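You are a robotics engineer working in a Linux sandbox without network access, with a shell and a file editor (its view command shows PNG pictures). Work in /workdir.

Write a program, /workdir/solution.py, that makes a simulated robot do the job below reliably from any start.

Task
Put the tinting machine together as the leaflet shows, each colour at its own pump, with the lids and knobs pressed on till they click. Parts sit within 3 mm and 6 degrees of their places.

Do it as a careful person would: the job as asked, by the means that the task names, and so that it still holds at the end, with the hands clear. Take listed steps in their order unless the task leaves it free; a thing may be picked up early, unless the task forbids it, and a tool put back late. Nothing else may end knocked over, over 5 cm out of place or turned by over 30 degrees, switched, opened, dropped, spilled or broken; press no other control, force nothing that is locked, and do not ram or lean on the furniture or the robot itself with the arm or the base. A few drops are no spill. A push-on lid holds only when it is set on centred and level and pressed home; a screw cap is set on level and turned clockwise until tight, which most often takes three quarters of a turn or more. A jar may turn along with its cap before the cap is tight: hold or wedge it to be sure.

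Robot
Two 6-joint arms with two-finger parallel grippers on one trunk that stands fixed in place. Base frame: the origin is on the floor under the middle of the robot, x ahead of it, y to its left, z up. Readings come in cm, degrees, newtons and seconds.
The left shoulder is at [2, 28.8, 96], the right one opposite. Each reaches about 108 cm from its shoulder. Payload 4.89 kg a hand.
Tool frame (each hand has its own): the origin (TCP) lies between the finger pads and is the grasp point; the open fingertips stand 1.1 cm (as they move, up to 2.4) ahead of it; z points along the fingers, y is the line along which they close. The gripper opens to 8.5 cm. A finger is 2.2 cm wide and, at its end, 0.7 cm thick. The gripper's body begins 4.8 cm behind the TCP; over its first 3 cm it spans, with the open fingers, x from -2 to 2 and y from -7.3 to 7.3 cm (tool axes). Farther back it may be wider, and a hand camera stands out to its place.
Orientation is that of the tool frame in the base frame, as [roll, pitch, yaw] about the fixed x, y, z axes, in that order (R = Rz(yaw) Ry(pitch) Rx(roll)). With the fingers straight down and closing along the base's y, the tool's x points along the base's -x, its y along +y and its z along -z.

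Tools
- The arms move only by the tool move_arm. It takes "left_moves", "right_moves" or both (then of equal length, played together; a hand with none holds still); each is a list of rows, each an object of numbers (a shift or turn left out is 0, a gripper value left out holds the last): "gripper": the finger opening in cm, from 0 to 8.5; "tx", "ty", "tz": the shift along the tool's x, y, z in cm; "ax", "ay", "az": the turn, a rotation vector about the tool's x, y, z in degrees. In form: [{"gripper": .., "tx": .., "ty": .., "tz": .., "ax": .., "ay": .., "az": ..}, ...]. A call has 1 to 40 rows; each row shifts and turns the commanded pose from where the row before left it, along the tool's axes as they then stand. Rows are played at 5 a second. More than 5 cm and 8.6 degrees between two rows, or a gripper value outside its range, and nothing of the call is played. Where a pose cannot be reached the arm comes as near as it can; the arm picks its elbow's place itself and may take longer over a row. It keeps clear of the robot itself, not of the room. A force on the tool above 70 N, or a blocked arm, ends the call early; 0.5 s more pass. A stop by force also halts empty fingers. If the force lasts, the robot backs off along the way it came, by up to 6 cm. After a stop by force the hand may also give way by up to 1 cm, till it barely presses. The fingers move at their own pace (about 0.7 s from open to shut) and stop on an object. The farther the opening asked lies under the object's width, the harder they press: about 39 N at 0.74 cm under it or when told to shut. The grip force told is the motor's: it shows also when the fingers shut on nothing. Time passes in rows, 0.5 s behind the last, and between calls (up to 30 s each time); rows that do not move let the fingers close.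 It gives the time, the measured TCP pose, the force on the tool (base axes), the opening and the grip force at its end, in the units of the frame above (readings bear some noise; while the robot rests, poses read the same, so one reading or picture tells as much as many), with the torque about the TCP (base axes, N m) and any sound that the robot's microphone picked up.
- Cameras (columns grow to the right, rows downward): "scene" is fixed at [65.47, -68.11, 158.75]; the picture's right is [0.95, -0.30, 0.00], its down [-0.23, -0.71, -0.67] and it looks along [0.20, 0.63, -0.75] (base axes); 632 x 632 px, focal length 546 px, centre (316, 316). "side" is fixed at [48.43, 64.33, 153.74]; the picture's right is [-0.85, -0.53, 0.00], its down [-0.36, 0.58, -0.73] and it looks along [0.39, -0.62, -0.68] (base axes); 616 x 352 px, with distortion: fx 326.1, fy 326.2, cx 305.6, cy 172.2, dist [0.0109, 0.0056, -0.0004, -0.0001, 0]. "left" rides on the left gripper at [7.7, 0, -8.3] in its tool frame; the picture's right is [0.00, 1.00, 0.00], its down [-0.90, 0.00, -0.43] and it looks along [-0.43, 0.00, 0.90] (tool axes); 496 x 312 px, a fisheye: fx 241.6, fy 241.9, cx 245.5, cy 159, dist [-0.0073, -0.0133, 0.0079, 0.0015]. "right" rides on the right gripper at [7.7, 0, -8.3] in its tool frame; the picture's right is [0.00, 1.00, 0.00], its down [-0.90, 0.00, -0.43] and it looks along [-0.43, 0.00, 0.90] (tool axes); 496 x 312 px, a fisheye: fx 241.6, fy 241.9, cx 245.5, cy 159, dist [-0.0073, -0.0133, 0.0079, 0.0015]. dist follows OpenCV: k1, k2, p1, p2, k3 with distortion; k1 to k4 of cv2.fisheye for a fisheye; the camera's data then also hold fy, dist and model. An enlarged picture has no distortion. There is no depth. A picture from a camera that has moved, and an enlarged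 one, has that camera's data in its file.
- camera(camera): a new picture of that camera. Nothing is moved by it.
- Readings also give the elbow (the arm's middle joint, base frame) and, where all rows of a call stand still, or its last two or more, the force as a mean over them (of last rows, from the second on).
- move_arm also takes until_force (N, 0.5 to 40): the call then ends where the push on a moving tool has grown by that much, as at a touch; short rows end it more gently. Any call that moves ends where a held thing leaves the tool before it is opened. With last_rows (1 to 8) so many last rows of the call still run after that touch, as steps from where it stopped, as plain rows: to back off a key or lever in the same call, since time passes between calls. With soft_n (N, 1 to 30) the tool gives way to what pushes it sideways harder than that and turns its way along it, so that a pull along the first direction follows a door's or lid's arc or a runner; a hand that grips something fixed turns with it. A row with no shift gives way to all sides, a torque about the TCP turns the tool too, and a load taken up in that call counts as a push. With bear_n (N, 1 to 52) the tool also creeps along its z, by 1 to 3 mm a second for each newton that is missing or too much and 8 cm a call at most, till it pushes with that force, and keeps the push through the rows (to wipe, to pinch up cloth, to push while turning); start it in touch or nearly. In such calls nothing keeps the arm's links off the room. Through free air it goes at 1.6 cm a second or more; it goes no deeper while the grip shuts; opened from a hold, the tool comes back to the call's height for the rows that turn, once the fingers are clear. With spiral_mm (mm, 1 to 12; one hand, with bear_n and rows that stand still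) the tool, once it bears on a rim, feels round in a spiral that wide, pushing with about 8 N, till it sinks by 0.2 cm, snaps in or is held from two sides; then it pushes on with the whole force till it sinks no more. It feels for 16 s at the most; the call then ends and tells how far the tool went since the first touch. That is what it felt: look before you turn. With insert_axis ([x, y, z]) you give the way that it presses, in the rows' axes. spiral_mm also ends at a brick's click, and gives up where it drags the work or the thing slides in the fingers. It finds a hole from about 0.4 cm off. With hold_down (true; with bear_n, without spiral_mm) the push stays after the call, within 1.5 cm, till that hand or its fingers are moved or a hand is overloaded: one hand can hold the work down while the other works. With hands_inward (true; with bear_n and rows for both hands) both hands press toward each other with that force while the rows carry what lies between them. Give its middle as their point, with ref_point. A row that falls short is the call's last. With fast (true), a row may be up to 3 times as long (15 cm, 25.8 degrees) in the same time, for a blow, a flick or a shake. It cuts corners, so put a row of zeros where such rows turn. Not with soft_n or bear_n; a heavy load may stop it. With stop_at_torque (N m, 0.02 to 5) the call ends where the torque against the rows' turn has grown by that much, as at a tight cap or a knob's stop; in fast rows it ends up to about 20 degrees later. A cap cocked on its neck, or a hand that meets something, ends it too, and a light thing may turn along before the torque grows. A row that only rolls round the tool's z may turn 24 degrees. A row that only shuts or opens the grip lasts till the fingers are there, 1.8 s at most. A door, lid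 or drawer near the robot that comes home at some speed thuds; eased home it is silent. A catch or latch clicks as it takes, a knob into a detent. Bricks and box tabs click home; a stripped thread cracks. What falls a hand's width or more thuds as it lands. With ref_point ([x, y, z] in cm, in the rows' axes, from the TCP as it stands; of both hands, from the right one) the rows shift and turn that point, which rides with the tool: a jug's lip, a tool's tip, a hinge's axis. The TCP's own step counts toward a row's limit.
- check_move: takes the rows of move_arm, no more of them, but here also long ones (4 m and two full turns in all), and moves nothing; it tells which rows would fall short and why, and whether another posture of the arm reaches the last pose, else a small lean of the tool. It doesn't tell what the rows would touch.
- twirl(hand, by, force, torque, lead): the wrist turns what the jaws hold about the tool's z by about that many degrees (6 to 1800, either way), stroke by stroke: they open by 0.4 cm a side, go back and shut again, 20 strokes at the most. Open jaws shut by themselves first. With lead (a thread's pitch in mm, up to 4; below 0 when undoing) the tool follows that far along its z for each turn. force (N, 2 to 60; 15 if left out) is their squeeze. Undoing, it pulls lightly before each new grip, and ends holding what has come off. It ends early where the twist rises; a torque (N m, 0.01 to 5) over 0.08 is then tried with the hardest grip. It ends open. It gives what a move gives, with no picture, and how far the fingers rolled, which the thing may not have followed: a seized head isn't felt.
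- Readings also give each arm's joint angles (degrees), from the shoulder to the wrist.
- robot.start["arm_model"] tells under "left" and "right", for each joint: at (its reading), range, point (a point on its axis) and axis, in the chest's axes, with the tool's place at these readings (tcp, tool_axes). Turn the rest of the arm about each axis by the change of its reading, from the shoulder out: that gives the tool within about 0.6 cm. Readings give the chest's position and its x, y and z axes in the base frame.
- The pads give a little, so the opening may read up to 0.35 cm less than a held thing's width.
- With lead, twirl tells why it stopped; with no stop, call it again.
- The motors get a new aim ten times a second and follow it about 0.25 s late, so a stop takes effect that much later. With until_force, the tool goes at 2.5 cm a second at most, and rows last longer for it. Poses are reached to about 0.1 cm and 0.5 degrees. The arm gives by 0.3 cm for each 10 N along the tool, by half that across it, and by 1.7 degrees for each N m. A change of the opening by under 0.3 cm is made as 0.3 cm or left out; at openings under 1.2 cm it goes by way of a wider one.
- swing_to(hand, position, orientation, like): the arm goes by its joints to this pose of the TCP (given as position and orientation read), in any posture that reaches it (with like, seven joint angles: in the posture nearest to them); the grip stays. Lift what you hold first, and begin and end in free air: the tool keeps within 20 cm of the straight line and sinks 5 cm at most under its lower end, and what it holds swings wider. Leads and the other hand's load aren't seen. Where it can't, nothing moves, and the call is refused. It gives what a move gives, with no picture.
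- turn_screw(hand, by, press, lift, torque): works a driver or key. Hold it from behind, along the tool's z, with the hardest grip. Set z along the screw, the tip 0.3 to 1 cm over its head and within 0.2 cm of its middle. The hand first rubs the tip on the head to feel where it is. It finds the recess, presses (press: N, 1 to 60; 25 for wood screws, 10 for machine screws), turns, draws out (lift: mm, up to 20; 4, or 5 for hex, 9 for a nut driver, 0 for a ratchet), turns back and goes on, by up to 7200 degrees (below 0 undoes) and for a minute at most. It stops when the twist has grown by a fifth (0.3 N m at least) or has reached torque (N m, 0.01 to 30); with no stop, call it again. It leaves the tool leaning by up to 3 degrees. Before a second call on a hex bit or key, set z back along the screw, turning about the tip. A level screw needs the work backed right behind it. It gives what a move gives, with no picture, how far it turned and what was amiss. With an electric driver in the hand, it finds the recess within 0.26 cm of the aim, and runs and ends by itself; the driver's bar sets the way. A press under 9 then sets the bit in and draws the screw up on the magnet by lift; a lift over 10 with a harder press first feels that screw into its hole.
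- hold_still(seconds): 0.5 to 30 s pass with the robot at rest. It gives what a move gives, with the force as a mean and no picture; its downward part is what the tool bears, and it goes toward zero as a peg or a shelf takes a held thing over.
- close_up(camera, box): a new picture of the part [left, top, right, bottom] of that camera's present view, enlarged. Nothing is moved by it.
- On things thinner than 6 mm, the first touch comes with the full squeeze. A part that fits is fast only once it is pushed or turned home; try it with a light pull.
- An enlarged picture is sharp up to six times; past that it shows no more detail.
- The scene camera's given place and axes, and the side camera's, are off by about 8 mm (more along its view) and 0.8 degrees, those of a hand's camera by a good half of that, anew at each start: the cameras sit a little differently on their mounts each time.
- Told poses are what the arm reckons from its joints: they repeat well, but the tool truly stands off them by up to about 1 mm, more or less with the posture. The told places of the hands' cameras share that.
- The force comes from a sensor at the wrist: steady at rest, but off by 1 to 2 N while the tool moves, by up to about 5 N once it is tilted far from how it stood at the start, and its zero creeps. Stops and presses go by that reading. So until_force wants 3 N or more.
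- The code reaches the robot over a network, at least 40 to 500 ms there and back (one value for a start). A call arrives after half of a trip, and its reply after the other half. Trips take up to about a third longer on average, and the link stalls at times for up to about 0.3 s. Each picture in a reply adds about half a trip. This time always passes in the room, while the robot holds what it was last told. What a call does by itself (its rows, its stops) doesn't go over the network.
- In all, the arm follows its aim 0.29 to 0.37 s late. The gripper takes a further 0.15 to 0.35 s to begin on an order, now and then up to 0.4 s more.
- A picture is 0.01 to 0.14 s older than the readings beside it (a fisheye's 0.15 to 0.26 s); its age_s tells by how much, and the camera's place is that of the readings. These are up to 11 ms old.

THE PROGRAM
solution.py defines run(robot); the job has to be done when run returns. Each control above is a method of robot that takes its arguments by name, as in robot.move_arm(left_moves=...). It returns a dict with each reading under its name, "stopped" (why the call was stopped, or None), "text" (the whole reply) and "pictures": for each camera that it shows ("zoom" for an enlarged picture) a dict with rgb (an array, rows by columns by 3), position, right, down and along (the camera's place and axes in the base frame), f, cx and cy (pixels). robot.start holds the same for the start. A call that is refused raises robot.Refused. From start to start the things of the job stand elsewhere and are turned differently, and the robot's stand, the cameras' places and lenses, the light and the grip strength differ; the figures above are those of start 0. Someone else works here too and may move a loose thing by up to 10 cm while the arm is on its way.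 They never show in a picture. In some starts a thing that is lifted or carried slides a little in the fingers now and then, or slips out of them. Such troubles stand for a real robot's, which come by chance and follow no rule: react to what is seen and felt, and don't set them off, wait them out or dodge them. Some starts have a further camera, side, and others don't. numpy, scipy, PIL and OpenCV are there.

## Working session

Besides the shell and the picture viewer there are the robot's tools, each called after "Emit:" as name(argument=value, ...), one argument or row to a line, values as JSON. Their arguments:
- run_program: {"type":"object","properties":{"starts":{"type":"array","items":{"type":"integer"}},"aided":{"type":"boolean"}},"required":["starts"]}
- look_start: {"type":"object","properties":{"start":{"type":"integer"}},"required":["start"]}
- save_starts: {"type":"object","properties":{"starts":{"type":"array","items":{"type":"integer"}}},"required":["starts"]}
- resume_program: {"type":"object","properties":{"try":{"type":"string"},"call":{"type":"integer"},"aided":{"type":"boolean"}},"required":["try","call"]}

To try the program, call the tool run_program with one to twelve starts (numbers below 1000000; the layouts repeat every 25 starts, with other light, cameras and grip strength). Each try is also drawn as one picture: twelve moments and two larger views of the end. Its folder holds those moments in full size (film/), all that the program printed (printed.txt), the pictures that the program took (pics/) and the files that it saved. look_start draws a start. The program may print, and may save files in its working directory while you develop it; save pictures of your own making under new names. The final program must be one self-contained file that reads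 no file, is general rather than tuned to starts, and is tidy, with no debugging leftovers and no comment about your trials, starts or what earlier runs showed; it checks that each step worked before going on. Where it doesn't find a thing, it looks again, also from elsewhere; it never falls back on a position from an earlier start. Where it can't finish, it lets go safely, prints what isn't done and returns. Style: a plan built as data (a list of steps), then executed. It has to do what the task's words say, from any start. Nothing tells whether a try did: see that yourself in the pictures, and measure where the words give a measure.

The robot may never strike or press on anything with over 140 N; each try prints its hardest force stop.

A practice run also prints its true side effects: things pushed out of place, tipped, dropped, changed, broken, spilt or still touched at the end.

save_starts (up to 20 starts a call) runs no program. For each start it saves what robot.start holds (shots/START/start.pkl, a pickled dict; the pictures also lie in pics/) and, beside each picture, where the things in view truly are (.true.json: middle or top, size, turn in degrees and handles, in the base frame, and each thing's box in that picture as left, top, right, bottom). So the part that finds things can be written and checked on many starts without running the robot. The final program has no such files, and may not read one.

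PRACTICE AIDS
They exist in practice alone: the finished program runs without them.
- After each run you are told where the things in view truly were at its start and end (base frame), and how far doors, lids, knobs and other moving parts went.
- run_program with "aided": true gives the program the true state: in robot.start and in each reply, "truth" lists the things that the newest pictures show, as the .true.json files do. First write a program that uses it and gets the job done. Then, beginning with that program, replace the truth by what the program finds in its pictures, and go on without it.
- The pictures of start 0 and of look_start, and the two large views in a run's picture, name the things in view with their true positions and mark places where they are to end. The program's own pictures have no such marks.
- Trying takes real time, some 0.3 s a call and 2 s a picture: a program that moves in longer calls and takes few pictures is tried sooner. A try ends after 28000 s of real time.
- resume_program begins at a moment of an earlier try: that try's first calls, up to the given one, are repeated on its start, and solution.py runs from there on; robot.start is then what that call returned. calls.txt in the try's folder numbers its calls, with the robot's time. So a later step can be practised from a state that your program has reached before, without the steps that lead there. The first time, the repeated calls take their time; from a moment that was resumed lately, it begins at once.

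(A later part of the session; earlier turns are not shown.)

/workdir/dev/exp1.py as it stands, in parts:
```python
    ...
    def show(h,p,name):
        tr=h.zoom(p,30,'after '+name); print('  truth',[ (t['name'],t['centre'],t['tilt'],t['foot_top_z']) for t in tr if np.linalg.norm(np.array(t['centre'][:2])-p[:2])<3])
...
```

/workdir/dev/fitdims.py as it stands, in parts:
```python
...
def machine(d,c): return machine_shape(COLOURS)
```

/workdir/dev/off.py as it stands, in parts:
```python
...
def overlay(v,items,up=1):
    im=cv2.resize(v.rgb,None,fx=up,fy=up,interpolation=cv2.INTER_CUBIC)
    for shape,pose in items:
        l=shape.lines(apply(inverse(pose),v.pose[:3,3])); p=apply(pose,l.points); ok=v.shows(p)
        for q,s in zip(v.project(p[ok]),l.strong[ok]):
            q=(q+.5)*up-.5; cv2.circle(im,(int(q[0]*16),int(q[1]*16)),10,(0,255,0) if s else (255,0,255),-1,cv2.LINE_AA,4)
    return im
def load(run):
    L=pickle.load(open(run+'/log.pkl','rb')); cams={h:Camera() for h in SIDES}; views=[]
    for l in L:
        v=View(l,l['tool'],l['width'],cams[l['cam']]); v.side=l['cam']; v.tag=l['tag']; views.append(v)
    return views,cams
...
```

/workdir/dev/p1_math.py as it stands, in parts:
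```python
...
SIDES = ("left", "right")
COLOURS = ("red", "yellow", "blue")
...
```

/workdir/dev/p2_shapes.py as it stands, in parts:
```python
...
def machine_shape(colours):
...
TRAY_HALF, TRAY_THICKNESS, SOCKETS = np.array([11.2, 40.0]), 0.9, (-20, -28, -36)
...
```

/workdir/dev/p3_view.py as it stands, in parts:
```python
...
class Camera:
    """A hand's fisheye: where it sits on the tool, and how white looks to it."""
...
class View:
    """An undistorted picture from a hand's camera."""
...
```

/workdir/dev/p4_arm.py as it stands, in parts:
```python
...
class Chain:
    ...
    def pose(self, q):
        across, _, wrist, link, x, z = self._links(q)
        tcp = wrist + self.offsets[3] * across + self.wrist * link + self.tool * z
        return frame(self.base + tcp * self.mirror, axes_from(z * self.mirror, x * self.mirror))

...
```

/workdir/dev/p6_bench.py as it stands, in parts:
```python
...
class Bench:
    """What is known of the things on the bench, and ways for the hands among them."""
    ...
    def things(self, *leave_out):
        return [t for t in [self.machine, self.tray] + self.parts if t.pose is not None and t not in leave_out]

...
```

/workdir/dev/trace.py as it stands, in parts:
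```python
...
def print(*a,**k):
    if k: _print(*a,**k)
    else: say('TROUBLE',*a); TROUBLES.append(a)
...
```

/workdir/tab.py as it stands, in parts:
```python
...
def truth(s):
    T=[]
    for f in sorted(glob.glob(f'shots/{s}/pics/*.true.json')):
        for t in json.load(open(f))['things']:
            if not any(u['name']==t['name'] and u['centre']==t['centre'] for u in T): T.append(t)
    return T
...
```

```bash
cd /workdir; cat dev/p5_find.py dev/p6_bench.py
```

```text
# ------------------------------------------------------------------ finding things

@dataclass(eq=False)
class Thing:
    shape: Shape
    kind: Kind = None
    colour: str = ""
    pose: np.ndarray = None    # None while its place is not known
    views: tuple = ()          # the pictures that its pose comes from
    doubt: bool = False        # it needs a close look before it is gripped
    station: float = None      # where on the machine it is mounted
    clicked: bool = False
    done: bool = False         # it has been seen in its seat

    @property
    def middle(self):
        return apply(self.pose, self.shape.middle)

    def distance(self, points):
        return self.shape.distance(apply(inverse(self.pose), points))


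class Volume:
    """What several pictures say about each cell of a block of space: its paints, and level edges through it."""
    FINE = 3

    def __init__(self, views, low, high, cell, known=()):
        self.low, self.cell = np.array(low, float), cell
        nx, ny, nz = np.ceil((np.array(high) - low) / cell).astype(int)
        self.names = list(views[0].paints) + ["cos", "sin"]
        sums = np.zeros((nz, nx, ny, len(self.names) + 1), np.float32)
        for view in views:
            corner, layers = self.ground_map(view, known)
            eye = view.pose[:3, 3]
            for k in range(nz):
                scale = (eye[2] - low[2]) / max(eye[2] - low[2] - k * cell, 1.0)
                x, y = (eye[:2] + (self.low[:2] - eye[:2]) * scale - corner) / cell
                sums[k] += cv2.warpAffine(layers, np.array([[scale, 0, y], [0, scale, x]]), (ny, nx),
                                          flags=cv2.INTER_LINEAR | cv2.WARP_INVERSE_MAP)
        seen = sums[..., -1]
        self.layers = {name: sums[..., k] / (seen + 0.05) for k, name in enumerate(self.names)}
        for name in self.names[:-2]:
            self.layers[name] = np.exp(self.layers[name]) * np.minimum(seen, 1)

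    def ground_map(self, view, known):
        """The picture laid out on the block's floor, as weighted layers, and the place of its first cell."""
        eye, fine = view.pose[:3, 3], self.cell / self.FINE
        rays = view.rays(view.size * np.array([[0, 0], [0, 1], [1, 0], [1, 1]]))
        spots = eye[:2] + rays[:, :2] * ((eye[2] - self.low[2]) / np.maximum(-rays[:, 2:], 0.6))
        corner, counts = spots.min(0), np.ceil(np.ptp(spots, axis=0) / self.cell).astype(int)
        origin = np.r_[corner - fine * (self.FINE - 1) / 2, self.low[2]]
        lens = np.array([[view.f, 0, view.centre[0]], [0, view.f, view.centre[1]], [0, 0, 1]])
        to_pixels = lens @ view.pose[:3, :3].T @ np.c_[[0, fine, 0], [fine, 0, 0], origin - eye]
        rgb, free = (cv2.warpPerspective(image, to_pixels, tuple(counts[::-1] * self.FINE),
                                         flags=cv2.INTER_LINEAR | cv2.WARP_INVERSE_MAP)
                     for image in (view.blurred(0), view.free(known)))
        gx, gy = np.gradient(rgb, axis=(0, 1)) / (rgb.mean(2, keepdims=True) + 30)
        xx, yy, xy = (gx * gx).sum(2), (gy * gy).sum(2), (gx * gy).sum(2)
        edges = [cv2.GaussianBlur(e / (xx + yy + 0.06 ** 2), (0, 0), 1.2) for e in (xx - yy, 2 * xy)]
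        layers = [np.log(0.1 + 0.9 * p) for p in paint_maps(rgb, view.camera.white).values()] + edges + [free]
        layers = np.stack([layer * (free > 0.99) for layer in layers], -1).astype(np.float32)
        return corner, layers.reshape(counts[0], self.FINE, counts[1], self.FINE, -1).mean((1, 3))

    def template(self, shape, axes):
        """Terms (layer, points, weights) whose sum tells how well the shape, so turned, fits at a place."""
        points, normals = shape.skin @ axes.T, shape.normals @ axes.T
        halo = points + normals * np.where(normals[:, 2:] > 0.7, 4, 2) * self.cell
        inside = normals[:, 2] > -0.7
        around = inside & (shape.distance(halo @ axes) > 1.5 * self.cell)
        terms = []
        for name in set(shape.paints[inside]) - {""}:
            for places, chosen, sign in ((points, inside, 1), (halo, around, -1)):
                places = places[chosen & (shape.paints == name)]
                terms.append((name, places, np.full(len(places), sign / chosen.sum())))
        lines = shape.lines(axes.T @ [0.5, 0.3, 60])
        lines = lines[lines.strong & (np.abs(lines.along @ axes[2]) < 0.7)]
        x, y = unit((lines.along @ axes.T)[:, :2]).T
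        return terms + [(name, lines.points @ axes.T, weights / len(x))
                        for name, weights in (("cos", y * y - x * x), ("sin", -2 * x * y))]

    def search(self, shape, turns, floors, count, least=-np.inf):
        """The best poses of a shape that rests, in one of these turns, on one of the lowest levels."""
        found = []
        for axes in turns:
            corners = shape.corners @ axes.T
            origin = np.r_[(axes @ shape.middle)[:2], corners[:, 2].min()]
            score = np.zeros((floors,) + self.layers["cos"].shape[1:], np.float32)
            for name, points, weights in self.template(shape, axes):
                cells = np.round((points - origin) / self.cell).astype(int)[:, [2, 0, 1]]
                for at, weight in zip(cells, weights):
                    low, high = np.maximum(-at, 0), np.minimum(self.layers[name].shape - at, score.shape)
                    if np.all(high > low):
                        score[tuple(map(slice, low, high))] += (
                            np.float32(weight) * self.layers[name][tuple(map(slice, low + at, high + at))])
            best = score.max(0)
            peaks = np.argwhere(best == cv2.dilate(best, np.ones((7, 7))))
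            for i, j in peaks[np.argsort(-best[tuple(peaks.T)])[:count]]:
                place = self.low + self.cell * np.array([i, j, score[:, i, j].argmax()])
                found.append((best[i, j], frame(place - origin, axes)))
        kept = []
        for score, pose in sorted(found, key=lambda row: -row[0]):
            if len(kept) < count and score > least and all(np.linalg.norm(apply(pose, shape.middle) - apply(p, shape.middle)) > 4 * self.cell
                                         or angle_between(pose[:3, 2], p[:3, 2]) > 50 for _, p in kept):
                kept.append((score, pose))
        return kept


def calibrate(cameras, machine, views):
    """Finds the cameras' true places on the hands together with the machine's pose, and how white looks to them."""
    prior = machine.pose
    stiffness = np.r_[3, 3, 2, np.radians([0.05, 0.05, 10]), [0.5, 0.5, 0.8, *np.radians([0.6] * 3)] * 2] ** -2.0
    for reach in (0.8, 0.6, 0.6, 0.5, 0.4, 0.3, 0.3, 0.2, 0.2, 0.15, 0.1, 0.07, 0.05, 0.05):
        matrix = np.diag(stiffness)
        pull = stiffness * np.concatenate(
            [-departure(machine.pose, prior)] + [departure(camera.pose, Camera.NOMINAL) for camera in cameras])
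        for view in views:
            found, block = match(view, machine.shape, machine.pose, reach), 6 + 6 * cameras.index(view.camera)
            if found:
                h, g = found.normal_equations(machine.pose, view.pose)
                rows = np.r_[:6, block:block + 6]
                matrix[np.ix_(rows, rows)] += h
                pull[rows] += g
        steps = np.linalg.solve(matrix, pull).reshape(3, 6)
        machine.pose = nudged(machine.pose, steps[0])
        for camera, step in zip(cameras, steps[1:]):
            camera.pose = nudged(camera.pose, -step)
    deck = apply(machine.pose, [(x, y, DECK + 0.1) for x in (-12.8, -4.5, 4.5, 12.8) for y in (-1.5, 0, 1.5, 3, 4.5)])
    for camera in cameras:
        camera.white = np.median(np.concatenate([sample(view.blurred(1), view.project(deck[view.shows(deck, [machine])]))
                                                 for view in views if view.camera is camera]), 0)
    for view in views:
        view.layers.clear()


def views_of(pose, shape, views, others):
    """The few views that show most of a thing, largest."""
    points = apply(pose, shape.corners[::5])
    shares = [view.shows(points, others).mean() for view in views]
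    sizes = [share ** 3 * view.f / np.linalg.norm(view.pose[:3, 3] - pose[:3, 3]) for share, view in zip(shares, views)]
    return [views[k] for k in np.argsort(sizes)[::-1][:4] if shares[k] > 0.4]


# ------------------------------------------------------------------ the bench

WORK_AREA = np.array([[45, -40, 74], [110, 40, 98]])    # where the machine is looked for
TALLEST = 12.5                                           # no loose thing stands higher than this
CLOTH = 0.5                                              # thickness of the drop cloth
LIKELY = 0.22                                            # the least score at which a part counts as seen
COARSE, FINE = (0.5, 0.4, 0.3, 0.2, 0.15, 0.1, 0.07), (0.25, 0.15, 0.1, 0.07)    # reaches for fitting
LOOSE, LEVEL = (1, 1, 1, 12, 12, 12), (1, 1, 0.01, 0.01, 0.01, 12)               # spreads for fitting
SURE, ENOUGH = 0.33, 16
HELD = (0.3, 0.04, 0.5, 1, 6, 10)
ON_DECK = TRAY_THICKNESS + DECK + 1.2
PARTS_AREA = np.array([[-17, -56], [29, 54]])
CLEAR_AREA = (36, 75)                                    # ahead of and beside the tray's middle; beyond is clutter


class Bench:
    """What is known of the things on the bench, and ways for the hands among them."""

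    def __init__(self):
        self.machine, self.tray = Thing(machine_shape(("",) * 3)), Thing(tray_shape())
        self.parts = [Thing(kind.make(colour), kind, colour) for kind in KINDS for colour in kind.colours]
        self.colours = self.table = None
        self.floor = WORK_AREA[1, 2]    # the hands stay above this height

    def things(self, *leave_out):
        return [t for t in [self.machine, self.tray] + self.parts if t.pose is not None and t not in leave_out]

    def near(self, point, distance, *leave_out):
        return [t for t in self.things(*leave_out) if np.linalg.norm(t.middle - point) < t.shape.radius + distance]

    def read_colours(self, views):
        """The colour of each station, from the dot beside its pump."""
        votes = np.zeros((3, 3))
        dots = apply(self.machine.pose, [dot_place(x) + 0.1 * UP for x in STATIONS])
        for view in views:
            votes += view.shows(dots, [self.machine])[:, None] * np.transpose(
                [sample(view.paints[colour], view.project(dots)) for colour in COLOURS])
        order = max(itertools.permutations(range(3)), key=lambda order: votes[range(3), order].sum())
        self.colours = [COLOURS[k] for k in order]
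        self.machine.shape = machine_shape(self.colours)

    def find_tray(self, views):
        foot, shape = self.machine.pose[:3, 3], self.tray.shape
        self.table = foot[2] - TRAY_THICKNESS
        volume = Volume(views, foot - [26, 62, TRAY_THICKNESS], foot + [26, 62, 2.2], 0.45, [self.machine])
        turns = turn(np.outer([a + b for a in np.arange(-6, 6.1, 1.5) for b in (0, 180)], UP))
        poses = [fit(shape, pose, views, COARSE, [1, 1, 0.01, 0.01, 0.01, 2], [self.machine])
                 for _, pose in volume.search(shape, turns, 1, 3)]
        self.tray.pose = max(poses, key=lambda pose: likeness(shape, pose, views, [self.machine]).evidence)

    def ground(self, point):
        """The heights that a thing here may stand on."""
        over = min(TRAY_HALF - np.abs(apply(inverse(self.tray.pose), point))[:2])
        on_deck = np.all(np.abs(apply(inverse(self.machine.pose), point))[:2] < DECK_HALF)
        return ([self.tray.pose[2, 3]] * int(over > -1) + [self.table, self.table + CLOTH] * int(over < 1)
                + [self.machine.pose[2, 3] + DECK] * int(on_deck))

    def refine(self, shape, pose, views, others):
        """The pose near this one that fits the pictures best, and its likeness. A level pose is preferred."""
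        pose = fit(shape, pose, views, FINE, LOOSE, others)
        options = [(pose, 1.0)]
        if abs(pose[2, 2]) > 0.93:
            axes = axes_from(UP * np.sign(pose[2, 2]), pose[:3, 0])
            middle = apply(pose, shape.middle)
            for height in self.ground(middle):
                place = np.r_[middle[:2], height + shape.height / 2]
                if abs(place[2] - middle[2]) < 0.7:
                    options.append((fit(shape, frame(place - axes @ shape.middle, axes), views, FINE, LEVEL, others), 1.1))
        judged = [(pose, likeness(shape, pose, views, others), bonus) for pose, bonus in options]
        pose, like, bonus = max(judged, key=lambda row: row[1].evidence * row[2])
        like.evidence *= bonus
        return pose, like

    def sightings(self, kind, shape, volume, views, floors, count):
        """Poses at which the pictures show a shape, the most likely first."""
        found = []
        for turns in kind.turns:
            for _, pose in volume.search(shape, turns, floors, count, 0.28):
                near = self.near(pose[:3, 3], 12, self.tray)
                seen_in = views_of(pose, shape, views, near)
                pose = fit(shape, pose, seen_in, COARSE[:4], (1, 1, 1, 25, 25, 25), near)
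                if likeness(shape, pose, seen_in[:2], near).score > LIKELY / 2:
                    found.append((*self.refine(shape, pose, seen_in, near), seen_in))
        return sorted((row for row in found if row[1].score > LIKELY and row[1].merit > ENOUGH),
                      key=lambda row: -row[1].merit)

    def find_parts(self, views, low, high, rise=TRAY_THICKNESS):
        """Looks between two corners for the parts whose place is not known, resting up to `rise` over the table."""
        for kind in (CANISTER, LID, PADDLE, PLUNGER, KNOB):
            missing = [part for part in self.parts if part.kind is kind and part.pose is None]
            if missing:
                volume = Volume(views, [*low, self.table], [*high, self.table + rise + 11.6], 0.4, self.things(self.tray))
            for colour in {part.colour: 0 for part in missing}:
                wanted = [part for part in missing if part.colour == colour]
                shape = wanted[0].shape
                for pose, like, seen_in in self.sightings(kind, shape, volume, views, round(rise / 0.4) + 1,
                                                          2 + 2 * len(wanted)):
                    if wanted and np.mean(self.room(apply(pose, shape.skin), self.tray) < -0.3) < 0.1 and all(
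                            np.linalg.norm(apply(pose, shape.middle) - other.middle) > 2
                            for other in self.things() if other.kind is kind):
                        part = wanted.pop()
                        part.pose, part.views = pose, seen_in
                        part.doubt = like.score < SURE or not self.stands_on_tray(part)

    def stands_on_tray(self, part):
        foot = apply(inverse(self.tray.pose), part.shape.corners[part.shape.corners[:, 2] < 0.2] @ part.pose[:3, :3].T
                     + part.pose[:3, 3])
        return part.pose[2, 2] > 0.9999 and np.all(np.abs(foot) < [*TRAY_HALF, 0.25])

    def forget_absent(self, views):
        """Forgets the places of the loose parts that these pictures should show and do not."""
        for part in self.things(self.machine, self.tray):
            others = self.near(part.middle, 12, part, self.tray)
            seen_in = views_of(part.pose, part.shape, views, others)
            if part.station is None and len(seen_in) > 1:
                if self.refine(part.shape, part.pose, seen_in, others)[1].score < LIKELY:
                    part.pose = None

    def mounted(self, name, station):
        return next((part for part in self.parts if part.kind.name == name and part.station == station), None)

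    def move_machine(self, pose):
        """Takes a new place and heading for the machine, and for what is mounted on it."""
        pose = frame([*pose[:2, 3], self.machine.pose[2, 3]], axes_from(UP, pose[:3, 0]))
        change = pose @ inverse(self.machine.pose)
        for thing in self.things(self.tray):
            if thing is self.machine or thing.station is not None:
                thing.pose = change @ thing.pose

    def room(self, points, *leave_out):
        """How far points are from the nearest thing or the table, up to 3 cm."""
        flat = np.ascontiguousarray(points.reshape(-1, 3).T)
        room = flat[2] - self.floor
        if self.tray.pose is not None:
            x, y, _ = flat - self.tray.pose[:3, 3:]
            room = np.min([room - CLOTH * (x > 0), CLEAR_AREA[0] - x, CLEAR_AREA[1] - np.abs(y)], 0)
        for thing in self.things(*leave_out):
            corners = apply(thing.pose, thing.shape.corners)[..., None]
            near = np.all((flat > corners.min(0) - 3) & (flat < corners.max(0) + 3), 0)
            if near.any():
                room[near] = np.minimum(room[near], thing.distance(flat[:, near].T))
        return np.minimum(room, 3).reshape(points.shape[:-1])

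    def slack(self, hand, poses, width, *leave_out):
        """How much room the gripper and the arm have to spare at each pose; below zero where they lack it."""
        points, margins = hand_points(round(width, 1))
        joints, reached = hand.chain.joints(poses)
        centres, radii = hand.chain.balls(joints)
        arm = self.room(centres - radii[:, None] * UP, *leave_out).min(-1) - 1
        for thing in self.things(self.tray, *leave_out):
            near = np.linalg.norm(centres - thing.middle, axis=-1).min(-1) < thing.shape.radius + 8
            if near.any():
                arm[near] = np.minimum(arm[near], (thing.distance(centres[near]) - radii - 0.5).min(-1))
        return np.where(reached, np.minimum(arm, (self.room(apply(poses, points), *leave_out) - margins).min(-1)), -9)

    def way(self, hand, goal, width):
        """Poses that lead from where the hand is to the goal, well clear of everything."""
        def raised(pose, lift):
            inward = unit((hand.chain.base - pose[:3, 3]) * [1, 1, 0])
            options = np.array([shifted(pose, lift * UP + back * inward) for back in range(0, 30)])
            return options[np.argmax(hand.chain.joints(options)[1])]

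        def slack(poses):
            spare = np.minimum(*(self.slack(hand, poses, w, hand.holding) for w in (hand.width, width)))
            if hand.holding:
                load = apply(poses @ hand.held, hand.holding.shape.skin)
                spare = np.minimum(spare, self.room(load, hand.holding).min(-1) - 0.3)
            return np.where(hand.chain.joints(poses)[1], spare, 9)

        wanted, best = np.minimum(slack(np.array([hand.pose, goal])) - 0.3, 1.5), (-np.inf, None)
        level = max(hand.pose[2, 3], goal[2, 3])
        for lift in (None, 0, 3, 6, 10, 15, 22):
            stops = [hand.pose] + [raised(p, level + lift - p[2, 3]) for p in (hand.pose, goal) if lift is not None] + [goal]
            poses = np.concatenate([hand.chain.sweep(a, b) for a, b in zip(stops, stops[1:])])
            dense = np.concatenate([straight(a, b, 4) for a, b in zip([hand.pose, *poses], poses)])
            away = np.array([np.linalg.norm(dense[:, :3, 3] - end[:3, 3], axis=1) for end in (hand.pose, goal)])
            spare = np.min(slack(dense) - np.minimum(wanted[:, None] + 0.2 * away, 1.5).min(0))
            if spare >= 0:
                return poses
            best = max(best, (spare, poses), key=lambda row: row[0])
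        if best[0] < -1.3:
            raise Trouble("no clear way for the hand")
        return best[1]
```

```bash
cd /workdir; cat dev/p7_plan.py dev/trace.py dev/off.py; cat runs/013_start21/trace.txt | cut -c1-250
```

```text
# ------------------------------------------------------------------ choosing grasps

HOVER = 6.0     # how far behind a grasp the hand stops to look
ABOVE = 3.0     # how high over its place a held part is looked at
GOOD = 4.0      # a move that costs less than this is taken at once
REGRASP = 5.0   # the cost of setting a part down and gripping it anew
SPINS = frame(axes=turn(np.outer(np.arange(0, 360, 10), UP)))


def backed(pose, distance):
    return shifted(pose, -distance * pose[..., :3, 2])


@dataclass
class Grasps:
    poses: np.ndarray     # of the tool, in the part's frame
    widths: np.ndarray
    costs: np.ndarray


@functools.cache
def grasps(kind):
    """The grasps that hold a part well and do not leave the camera looking down its axis."""
    shape, rows = kind.make(kind.colours[0]), []
    for width, low, best, high in kind.grips:
        stretch, tip = np.outer(np.linspace(low, high, 80), UP), fingertip(width)
        points, margins = hand_points(round(width + PLAY, 1))
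        for lean, aside, depth in itertools.product(
                [*range(-160, -69, 10), *range(-10, 161, 10)], (-0.5, 0, 0.5),
                (-0.15, 0, 0.15, 0.3, 0.45, 0.6, 0.8, 1.0, 1.3, 1.7)):
            axes = leaning(0, lean)
            pose = frame(best * UP - axes @ [aside, 0, tip - depth], axes)
            x, _, z = apply(inverse(pose), stretch).T
            contact = (high - low) * np.mean(ramp(np.minimum(1.1 - np.abs(x), tip - z), 0, 0.45))
            if contact > 0.25 and np.all(shape.distance(apply(SPINS[:9:4] @ pose, points)) > 1.5 * margins):
                rows.append((pose, width, 1.2 * max(min(high - low, 1.8) / contact - 1, 0) + 0.5 * abs(aside)))
    return Grasps(*map(np.array, zip(*rows)))


def tightness(ground, others, tight):
    """The cost of coming this near to the ground and to other things."""
    cost = 1.5 * np.exp(-ground / 0.25) + 2.5 * np.exp(-others / 0.5)
    return np.where(np.minimum(ground, others) < -tight, np.inf, cost)


class Site:
    """The ways in which one hand can take or leave a part at one pose, with each of some grasps."""

    def __init__(self, bench, hand, part, pose, holds, rise=2.0, care=1.0, tight=0.0):
        self.bench, self.hand, self.part, self.rise, self.tight = bench, hand, part, rise, tight
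        self.pose, self.widths = pose, holds.widths
        self.tools = frame(pose[:3, 3], axes_from(pose[:3, 2], UP + [0.01, 0, 0])) @ SPINS @ holds.poses[:, None]
        self.posture, self.rough = np.full((2,) + self.tools.shape[:2], np.inf)
        lean = angle_between(self.tools[..., :3, 2], -UP)
        chosen = lean < 95
        tools = self.tools[chosen]
        joints, reached = hand.chain.joints(np.stack([tools, shifted(tools, rise * UP)]))
        self.posture[chosen] = np.where(reached.all(0), care * (lean[chosen] / 38) ** 2 + (tools[:, 2, 1] / 0.35) ** 2
                                        + (joints[0, :, 5] / 150) ** 2, np.inf)
        chosen = self.posture < self.posture.min(1, keepdims=True) + 2
        shut = holds.widths[np.nonzero(chosen)[0]]
        corners = [np.c_[np.full_like(width, x), y * (width / 2 + out), fingertip(width)]
                   for x in (-1.1, 1.1) for y in (-1, 1) for width, out in ((shut + PLAY, 0.8), (shut, 0))]
        tips = apply(self.tools[chosen], np.stack(corners, 1))
        others = bench.room(tips, part, bench.tray).min(-1) - 0.1
        ground = np.minimum(others, bench.tray.distance(tips).min(-1) - 0.1)
        self.rough[chosen] = self.posture[chosen] + tightness(ground, others, tight)
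        self.bound = self.rough.min(1)
        self.best = functools.cache(self._best)

    def _best(self, k):
        """The cost and the tool's pose of the best way with grasp k."""
        order = np.argsort(np.where(np.isfinite(self.rough[k]), self.rough[k], self.posture[k] + 99))
        bench, shut, wide, best = self.bench, self.widths[k], self.widths[k] + PLAY, (np.inf, None)
        for spins in np.split(order[np.isfinite(self.posture[k, order])], [3, 10]):
            if len(spins) and best[0] > self.rough[k, spins[0]] + 0.5 or len(spins) and np.isinf(best[0]):
                tools = self.tools[k, spins]
                stops = np.stack([tools, backed(tools, 2), backed(tools, HOVER), shifted(tools, self.rise * UP)])
                ground = np.minimum(*(bench.slack(self.hand, tools, width, self.part) for width in (wide, shut)))
                others = bench.slack(self.hand, stops, wide, self.part, bench.tray).min(0)
                costs = self.posture[k, spins] + tightness(ground, others, self.tight)
                best = min(best, (costs.min(), tools[costs.argmin()]), key=lambda row: row[0])
        return best


@dataclass
class Move:
    """Taking a part with one hand and leaving it elsewhere."""
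    cost: float = np.inf
    hand: Hand = None
    part: Thing = None
    width: float = None
    pick: np.ndarray = None    # the tool's pose where it takes the part
    drop: np.ndarray = None    # and where it leaves it
    goal: np.ndarray = None    # the part's pose there
    station: float = None      # None if it is only set down


def cheapest(moves):
    return min(moves, key=lambda move: move.cost, default=Move())


def join(source, target, limit):
    """The best move between two sites of one hand, if one costs less than the limit."""
    holds = grasps(source.part.kind)
    bounds, move = holds.costs + source.bound + target.bound, Move()
    for tried, k in enumerate(np.argsort(bounds)):
        if bounds[k] + 0.05 * tried >= min(move.cost - 0.2, limit):
            break
        first, pick = source.best(k)
        second, drop = target.best(k) if np.isfinite(first) else (np.inf, None)
        cost = holds.costs[k] + first + second
        if cost < min(move.cost, limit):
            move = Move(cost, source.hand, source.part, holds.widths[k], pick, drop, target.pose)
    return move


class Planner:
    def __init__(self, bench, hands):
        self.bench, self.hands = bench, hands

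    def site(self, hand, part, pose, **options):
        return Site(self.bench, hand, part, pose, grasps(part.kind), **options)

    def rest_poses(self, part, hand):
        """Poses in which a part can be set down, on the freest spots within a hand's easy reach."""
        bench, shape = self.bench, part.shape
        grid = np.r_[np.mgrid[-6:6.1:1.5, -35:35.1:1.25, 0:1].reshape(3, -1).T,
                     [(x, y, -TRAY_THICKNESS) for x in (-3, 0, 3) for y in (-48, 48)]]
        spots = apply(bench.tray.pose, grid)
        free = np.min([thing.distance(spots + 2 * UP) for thing in bench.things(part, bench.tray)]
                      + [np.linalg.norm(grid - [0, y, 0], axis=1) - 1 for y in SOCKETS], 0)
        merit = np.minimum(free, 7) + grid[:, 2] - 0.05 * np.abs(grid[:, 0]) - 0.5 * np.maximum(
            np.linalg.norm((spots - hand.chain.base)[:, :2], axis=1) - 82, 0)
        for _ in range(2):
            spot = spots[np.argmax(merit)]
            merit[np.linalg.norm(spots - spot, axis=1) < 9] = -np.inf
            for tilt in part.kind.rests:
                for axes in attitudes(tilt, 8 if tilt else 1, (45,)):
                    pose = frame(spot - np.r_[(axes @ shape.middle)[:2], (shape.corners @ axes[2]).min()], axes)
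                    if bench.room(apply(pose, shape.skin) + UP, part).min() > 0.45:
                        yield pose

    def leave(self, hand, poses, rise=2.0):
        """The best of some poses to leave the held part at, and the tool's pose for that."""
        hold = Grasps(inverse(hand.held)[None], np.array([hand.width]), np.zeros(1))
        options = [(*Site(self.bench, hand, hand.holding, pose, hold, rise, tight=0.35).best(0), pose) for pose in poses]
        cost, tool, pose = min(options, key=lambda row: row[0], default=(np.inf, None, None))
        if np.isinf(cost):
            raise Trouble("it sits badly in the hand")
        return pose, tool

    def pressing(self, hand, part):
        """A pose of the tool that has the lower edge of its fingertips across the middle of a part's top."""
        height, opening = part.kind.press
        axes = leaning(0, np.arange(10, 51, 10))
        holds = Grasps(frame(height * UP - axes @ [1.1, 0, fingertip(opening)], axes), np.full(5, opening), np.zeros(5))
        site = Site(self.bench, hand, part, part.pose, holds)
        return min(map(site.best, range(5)), key=lambda row: row[0])

    def next_move(self, wanted):
        """The best way to get one of the pairs (part, station) mounted, or a step toward that."""
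        @functools.cache
        def source(hand, part):
            return self.site(hand, part, part.pose)

        @functools.cache
        def seat(hand, part, station):
            return self.site(hand, part, part.kind.seat_pose(self.bench.machine.pose, station),
                             rise=part.kind.entry + ABOVE, care=1.5)

        best = Move()
        for (part, station), hand in sorted(itertools.product(wanted, self.hands), key=lambda row: (
                np.linalg.norm(row[0][0].middle - row[1].chain.base))):
            if best.cost > GOOD and source(hand, part).bound.min() < best.cost:
                move = join(source(hand, part), seat(hand, part, station), best.cost)
                move.station = station
                best = cheapest([best, move])
        for (part, station), near in itertools.product(dict(wanted).items(), self.hands):
            for pose in self.rest_poses(part, near):
                limit = best.cost - REGRASP - 4
                if limit > 2:
                    rests = [self.site(hand, part, pose) for hand in self.hands]
                    first = cheapest(join(source(rest.hand, part), rest, limit) for rest in rests)
                    if first.part:
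                        first.cost += REGRASP + cheapest(
                            join(rest, seat(rest.hand, part, station), limit + 4 - first.cost) for rest in rests).cost
                        best = cheapest([best, first])
        if not best.part:
            raise Trouble("no way to grip it")
        return best


# ---- dev tracing
import pickle,time,traceback
np.set_printoptions(precision=2,suppress=True,linewidth=200)
LOG=[]; TXT=open('trace.txt','w'); JOB=[]; T0=time.time(); CLOCK=[0]; TRUTH=[None]; LAST=[None]
def say(*a): print(f'{CLOCK[0]:6.1f}',*a,file=TXT,flush=True)
def nm(p): return f'{p.colour} {p.kind.name}'.strip()
def err(p,pose=None):
    pose=p.pose if pose is None else pose
    if not TRUTH[0] or pose is None: return ''
    k=p.kind.name; c=apply(pose,p.shape.middle); tr=[x for x in TRUTH[0] if k in x['name'] and p.colour in x['name'] and not(k=='canister' and 'lid' in x['name'])]
    if not tr: return 'not in truth'
    x=min(tr,key=lambda x:np.linalg.norm(c-x['centre'])); return f"err {c-x['centre']} tilt {angle_between(pose[:3,2],UP):.1f}/{x['tilt']}"
def lk(l): return f'e{l.edges:.2f} p{l.paint:.2f} ev{l.evidence:.0f}'
class Spy:
    def __init__(s,r): s.r=r
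    def __getattr__(s,n):
        f=getattr(s.r,n)
        if n in('start','Refused'): return f
        def g(**k):
            rep=f(**k); LAST[0]=rep; CLOCK[0]=rep.get('clock',CLOCK[0])
            if n=='close_up': TRUTH[0]=rep.get('truth')
            if rep.get('stopped') or rep.get('heard'):
                h='left' if 'left_moves' in k else 'right'
                say('      ',n,{a:b for a,b in k.items() if 'moves' not in a},'STOP',str(rep.get('stopped'))[:70],'heard',rep.get('heard'),'F',rep.get(h+'_contact_force'),'at',rep.get(h+'_position'))
            return rep
        return g
_pic=Hand.picture
def _p(self,target,half):
    v=_pic(self,target,half); b=JOB[0].bench; v.n=len(LOG)
    LOG.append(dict(rgb=v.rgb,f=v.f,cx=v.centre[0]+.5,cy=v.centre[1]+.5,cam=self.side,tool=self.pose.copy(),width=self.width,tag=traceback.extract_stack()[-2].name,truth=TRUTH[0],
        things=[None if t.pose is None else t.pose.copy() for t in [b.machine,b.tray]+b.parts],stations=[p.station for p in b.parts],holding=self.holding and b.parts.index(self.holding),campose=self.camera.pose,white=self.camera.white)); return v
Hand.picture=_p
def wrap(cls,name,before=None,after=None):
    f=getattr(cls,name)
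    def g(self,*a,**k):
        m=before(self,*a,**k) if before else None
        r=f(self,*a,**k)
        if after: after(self,r,m,*a,**k)
        return r
    setattr(cls,name,g)
wrap(Job,'__init__',after=lambda s,r,m,*a:JOB.append(s))
wrap(Job,'survey',after=lambda s,r,m:say('survey M',s.bench.machine.pose[:3,3],'missing',[nm(p) for p in s.bench.parts if p.pose is None],'doubt',sum(p.doubt for p in s.bench.parts)))
wrap(Job,'locate',before=lambda s,p:say('  locate',nm(p),p.pose is not None and p.middle),after=lambda s,r,m,p:say('   located',p.middle,err(p),'pic',len(LOG)-1))
wrap(Job,'search_everywhere',before=lambda s:say('  SEARCH EVERYWHERE',[nm(p) for p in s.bench.parts if p.pose is None]))
def _pick(s,m):
    h=inverse(m.pick)@m.part.pose
    say('pick',nm(m.part),m.part.middle.round(1),f't{angle_between(m.part.pose[:3,2],UP):.0f}',m.hand.side,f'cost {m.cost:.1f} w{m.width} th{np.degrees(np.arctan2(-h[0,2],-h[2,2])):.0f} lean{angle_between(m.pick[:3,2],-UP):.0f} station',m.station)
wrap(Job,'pick',before=_pick)
wrap(Job,'sight_part',before=lambda s,h,p:p.middle,after=lambda s,r,m,h,p:say('   hover',lk(r),'moved',p.middle-m,err(p),'pic',len(LOG)-1))
wrap(Hand,'take',after=lambda s,r,m,p,w:say('   width',s.width,'F',s.force))
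wrap(Job,'sight_hold',before=lambda s,h,v:h.holding.pose.copy(),after=lambda s,r,m,h,v:say('   hold',lk(r),'foot moved',h.holding.pose[:3,3]-m[:3,3],f'swung {angle_between(m[:3,2],h.holding.pose[:3,2]):.1f}',err(h.holding),'pic',v.n))
wrap(Job,'sight_seat',before=lambda s,v,p,x:p.kind.seat_pose(s.bench.machine.pose,x),after=lambda s,r,m,v,p,x:say('   seat moved',r[:3,3]-m[:3,3]))
wrap(Job,'thread',after=lambda s,r,m,h,t,**k:say(f'   short {r:.2f}',k,'F',h.force,'lateral',(h.pose[:2,3]-t[:2,3])))
wrap(Job,'press',after=lambda s,r,m,h,p:say('   pressed'))
wrap(Job,'set_down',after=lambda s,r,m,h,g,t:say('   set down',g[:3,3],f't{angle_between(g[:3,2],UP):.0f}'))
wrap(Job,'sight_mounted',after=lambda s,r,m,p,vs:say('   mounted',lk(r[0]),'off',r[1],f'tilt {r[2]:.1f}',err(p),'pic',len(LOG)-1))
_run=run; _print=print; TROUBLES=[]
def print(*a,**k):
    if k: _print(*a,**k)
    else: say('TROUBLE',*a); TROUBLES.append(a)
def run(robot):
    try: _run(Spy(robot))
    except Exception: say(traceback.format_exc()); _print('CRASH',traceback.format_exc()[-300:])
    finally:
        pickle.dump(LOG,open('log.pkl','wb')); _print('done',sum(p.done for p in JOB[0].bench.parts),'troubles',len(TROUBLES),'pics',len(LOG),f'real {time.time()-T0:.0f}s cpu {time.process_time():.0f}s')
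import sys,pickle,json,time,glob
for f in ('p1_math','p2_shapes','p3_view','p4_arm','p5_find','p6_bench'): exec(compile(open(f'dev/{f}.py').read(),f,'exec'))
sys.path.insert(0,'.'); from tab import truth; from lm import sheet
np.set_printoptions(precision=2,suppress=True,linewidth=200)
def overlay(v,items,up=1):
    im=cv2.resize(v.rgb,None,fx=up,fy=up,interpolation=cv2.INTER_CUBIC)
    for shape,pose in items:
        l=shape.lines(apply(inverse(pose),v.pose[:3,3])); p=apply(pose,l.points); ok=v.shows(p)
        for q,s in zip(v.project(p[ok]),l.strong[ok]):
            q=(q+.5)*up-.5; cv2.circle(im,(int(q[0]*16),int(q[1]*16)),10,(0,255,0) if s else (255,0,255),-1,cv2.LINE_AA,4)
    return im
def load(run):
    L=pickle.load(open(run+'/log.pkl','rb')); cams={h:Camera() for h in SIDES}; views=[]
    for l in L:
        v=View(l,l['tool'],l['width'],cams[l['cam']]); v.side=l['cam']; v.tag=l['tag']; views.append(v)
    return views,cams
def true_machine(s):
    t=[t for t in truth(s%25) if 'machine' in t['name']][0]; R=turn([0,0,t['yaw']]); return frame(np.array(t['centre'])+R@[0,.6,-4.1],R)
import os
def survey_run(s): return [r for r in sorted(glob.glob('runs/0[01]*_start*')) if r[5:8] in('006','007','010','011','012') and int(r.split('start')[1])%25==s%25][-1]
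def calibrated(s):
    run=survey_run(s); views,cams=load(run); b=Bench(); M=b.machine; f=f'dev/worlds/cal{s%25}.pkl'
    if os.path.exists(f):
        d=pickle.load(open(f,'rb')); M.pose=d['M']; b.tray.pose=d['tray']; b.table=M.pose[2,3]-TRAY_THICKNESS
        for h in SIDES: cams[h].pose,cams[h].white=d[h]
        b.colours=list(COLOURS); M.shape=machine_shape(b.colours)
    else:
        T=true_machine(s)
        M.pose=shifted(T,[.4,-.4,0]); calibrate([cams[h] for h in SIDES],M,[v for v in views if v.tag=='machine'])
        b.read_colours(views); b.find_tray(views)
        pickle.dump(dict(M=M.pose,tray=b.tray.pose,**{h:(cams[h].pose,cams[h].white) for h in SIDES}),open(f,'wb'))
    b.floor=b.table
    return b,views
  66.2   SEARCH EVERYWHERE ['red canister', 'yellow canister', 'blue canister', 'paddle', 'paddle', 'paddle', 'lid', 'lid', 'lid', 'knob', 'knob', 'knob', 'red plunger', 'yellow plunger', 'blue plunger']
 129.3   locate red canister False
 129.3   SEARCH EVERYWHERE ['red canister', 'yellow canister', 'blue canister', 'paddle', 'paddle', 'paddle', 'lid', 'lid', 'lid', 'knob', 'knob', 'knob', 'red plunger', 'yellow plunger', 'blue plunger']
 198.1    located [79.38 13.33 84.72] err [0.18 0.03 0.02] tilt 0.0/0 pic 44
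 198.1   locate blue canister False
 198.1   SEARCH EVERYWHERE ['blue canister', 'blue plunger']
 265.5 TROUBLE mount canister 1 of 3: a canister was not found
 276.1   locate blue canister False
 276.1   SEARCH EVERYWHERE ['blue canister', 'blue plunger']
 314.2 TROUBLE mount canister 1 of 3: a canister was not found
 325.0   locate blue canister False
 325.0   SEARCH EVERYWHERE ['blue canister', 'blue plunger']
 363.9 TROUBLE mount canister 1 of 3: a canister was not found
 374.0   locate blue canister False
 374.0   SEARCH EVERYWHERE ['blue canister', 'blue plunger']
 411.9 TROUBLE mount canister 1 of 3: a canister was not found
 422.9   locate blue canister False
 422.9   SEARCH EVERYWHERE ['blue canister', 'blue plunger']
 461.1 TROUBLE mount canister 1 of 3: a canister was not found
 471.9   locate blue canister False
 471.9   SEARCH EVERYWHERE ['blue canister', 'blue plunger']
 510.8 TROUBLE mount canister 1 of 3: a canister was not found
 527.0 TROUBLE Not done: mount canister 1 of 3; mount canister 2 of 3; mount canister 3 of 3; mount paddle 1 of 3; mount paddle 2 of 3; mount paddle 3 of 3; mount lid 1 of 3; mount lid 2 of 3; mount lid 3 of 3; mount knob 1 of 3; mount knob 2 of 3; m
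```

```bash
cd /workdir; cat >> dev/off.py <<'EOF'
def replay(run):
    L=pickle.load(open(run+'/log.pkl','rb')); cams={h:Camera() for h in SIDES}; views=[]
    for l in L: cams[l['cam']].pose,cams[l['cam']].white=l['campose'],l['white']
    for l in L:
        v=View(l,l['tool'],l['width'],cams[l['cam']]); v.side=l['cam']; v.tag=l['tag']; v.l=l; views.append(v)
    return views
def bench_at(v):
    b=Bench(); l=v.l; b.colours=list(COLOURS); b.machine.shape=machine_shape(b.colours)
    for t,p in zip([b.machine,b.tray]+b.parts,l['things']): t.pose=None if p is None else p.copy()
    for p,s in zip(b.parts,l['stations']): p.station=s
    if b.machine.pose is not None: b.table=b.floor=b.machine.pose[2,3]-TRAY_THICKNESS
    return b
EOF
cat > dev/show.py <<'EOF'
# show.py run pic... [o]  -> /tmp/show.png
exec(open('dev/off.py').read())
run=sys.argv[1] if '/' in sys.argv[1] else 'runs/'+sys.argv[1]; V=replay(run); ims=[]; ov='o' in sys.argv
for a in sys.argv[2:]:
    if a=='o': continue
    v=V[int(a)]; b=bench_at(v)
    im=overlay(v,[(t.shape,t.pose) for t in b.things(b.tray)]) if ov else v.rgb.copy()
    im=cv2.resize(im,(640,int(640*im.shape[0]/im.shape[1])),interpolation=cv2.INTER_AREA); im=cv2.copyMakeBorder(im,0,max(0,480-im.shape[0]),0,0,cv2.BORDER_CONSTANT)[:480]
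    cv2.putText(im,f'{a} {v.tag} {v.side}',(5,18),0,.55,(255,0,255),1); ims.append(im)
n=min(len(ims),2 if len(ims)<5 else 3)
while len(ims)%n: ims.append(np.zeros_like(ims[0]))
cv2.imwrite('/tmp/show.png',np.vstack([np.hstack(ims[i:i+n]) for i in range(0,len(ims),n)])[...,::-1])
EOF
python3 - <<'EOF'
exec(open('dev/off.py').read())
V=replay('runs/013_start21')
print([ (i,v.tag,v.side) for i,v in enumerate(V[:24])])
print(V[30].camera.white,[v.camera.white for v in V[:1]])
print([(t['name'],t['centre']) for t in truth(21) if 'blue' in t['name']])
EOF
python3 dev/show.py 013_start21 15 16 17 18 19 20; cp /tmp/show.png /tmp/a.png;  python3 dev/show.py 013_start8 83 88 71 82 o
```

```text
[(0, 'look', 'right'), (1, 'look', 'right'), (2, 'look', 'right'), (3, 'look', 'right'), (4, 'look', 'right'), (5, 'look', 'right'), (6, 'look', 'right'), (7, 'look', 'right'), (8, 'look', 'right'), (9, 'look', 'right'), (10, 'look', 'right'), (11, 'look', 'left'), (12, 'look', 'left'), (13, 'look', 'left'), (14, 'look', 'left'), (15, 'look', 'left'), (16, 'look', 'left'), (17, 'look', 'left'), (18, 'look', 'left'), (19, 'look', 'left'), (20, 'look', 'left'), (21, 'look', 'left'), (22, 'look', 'left'), (23, 'look', 'left')]
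[236.91 228.6  201.98] [array([236.91, 228.6 , 201.98], dtype=float32)]
[('blue canister', [84.2, 21.2, 84.8]), ('blue plunger', [83.8, -9.5, 83.3])]
```

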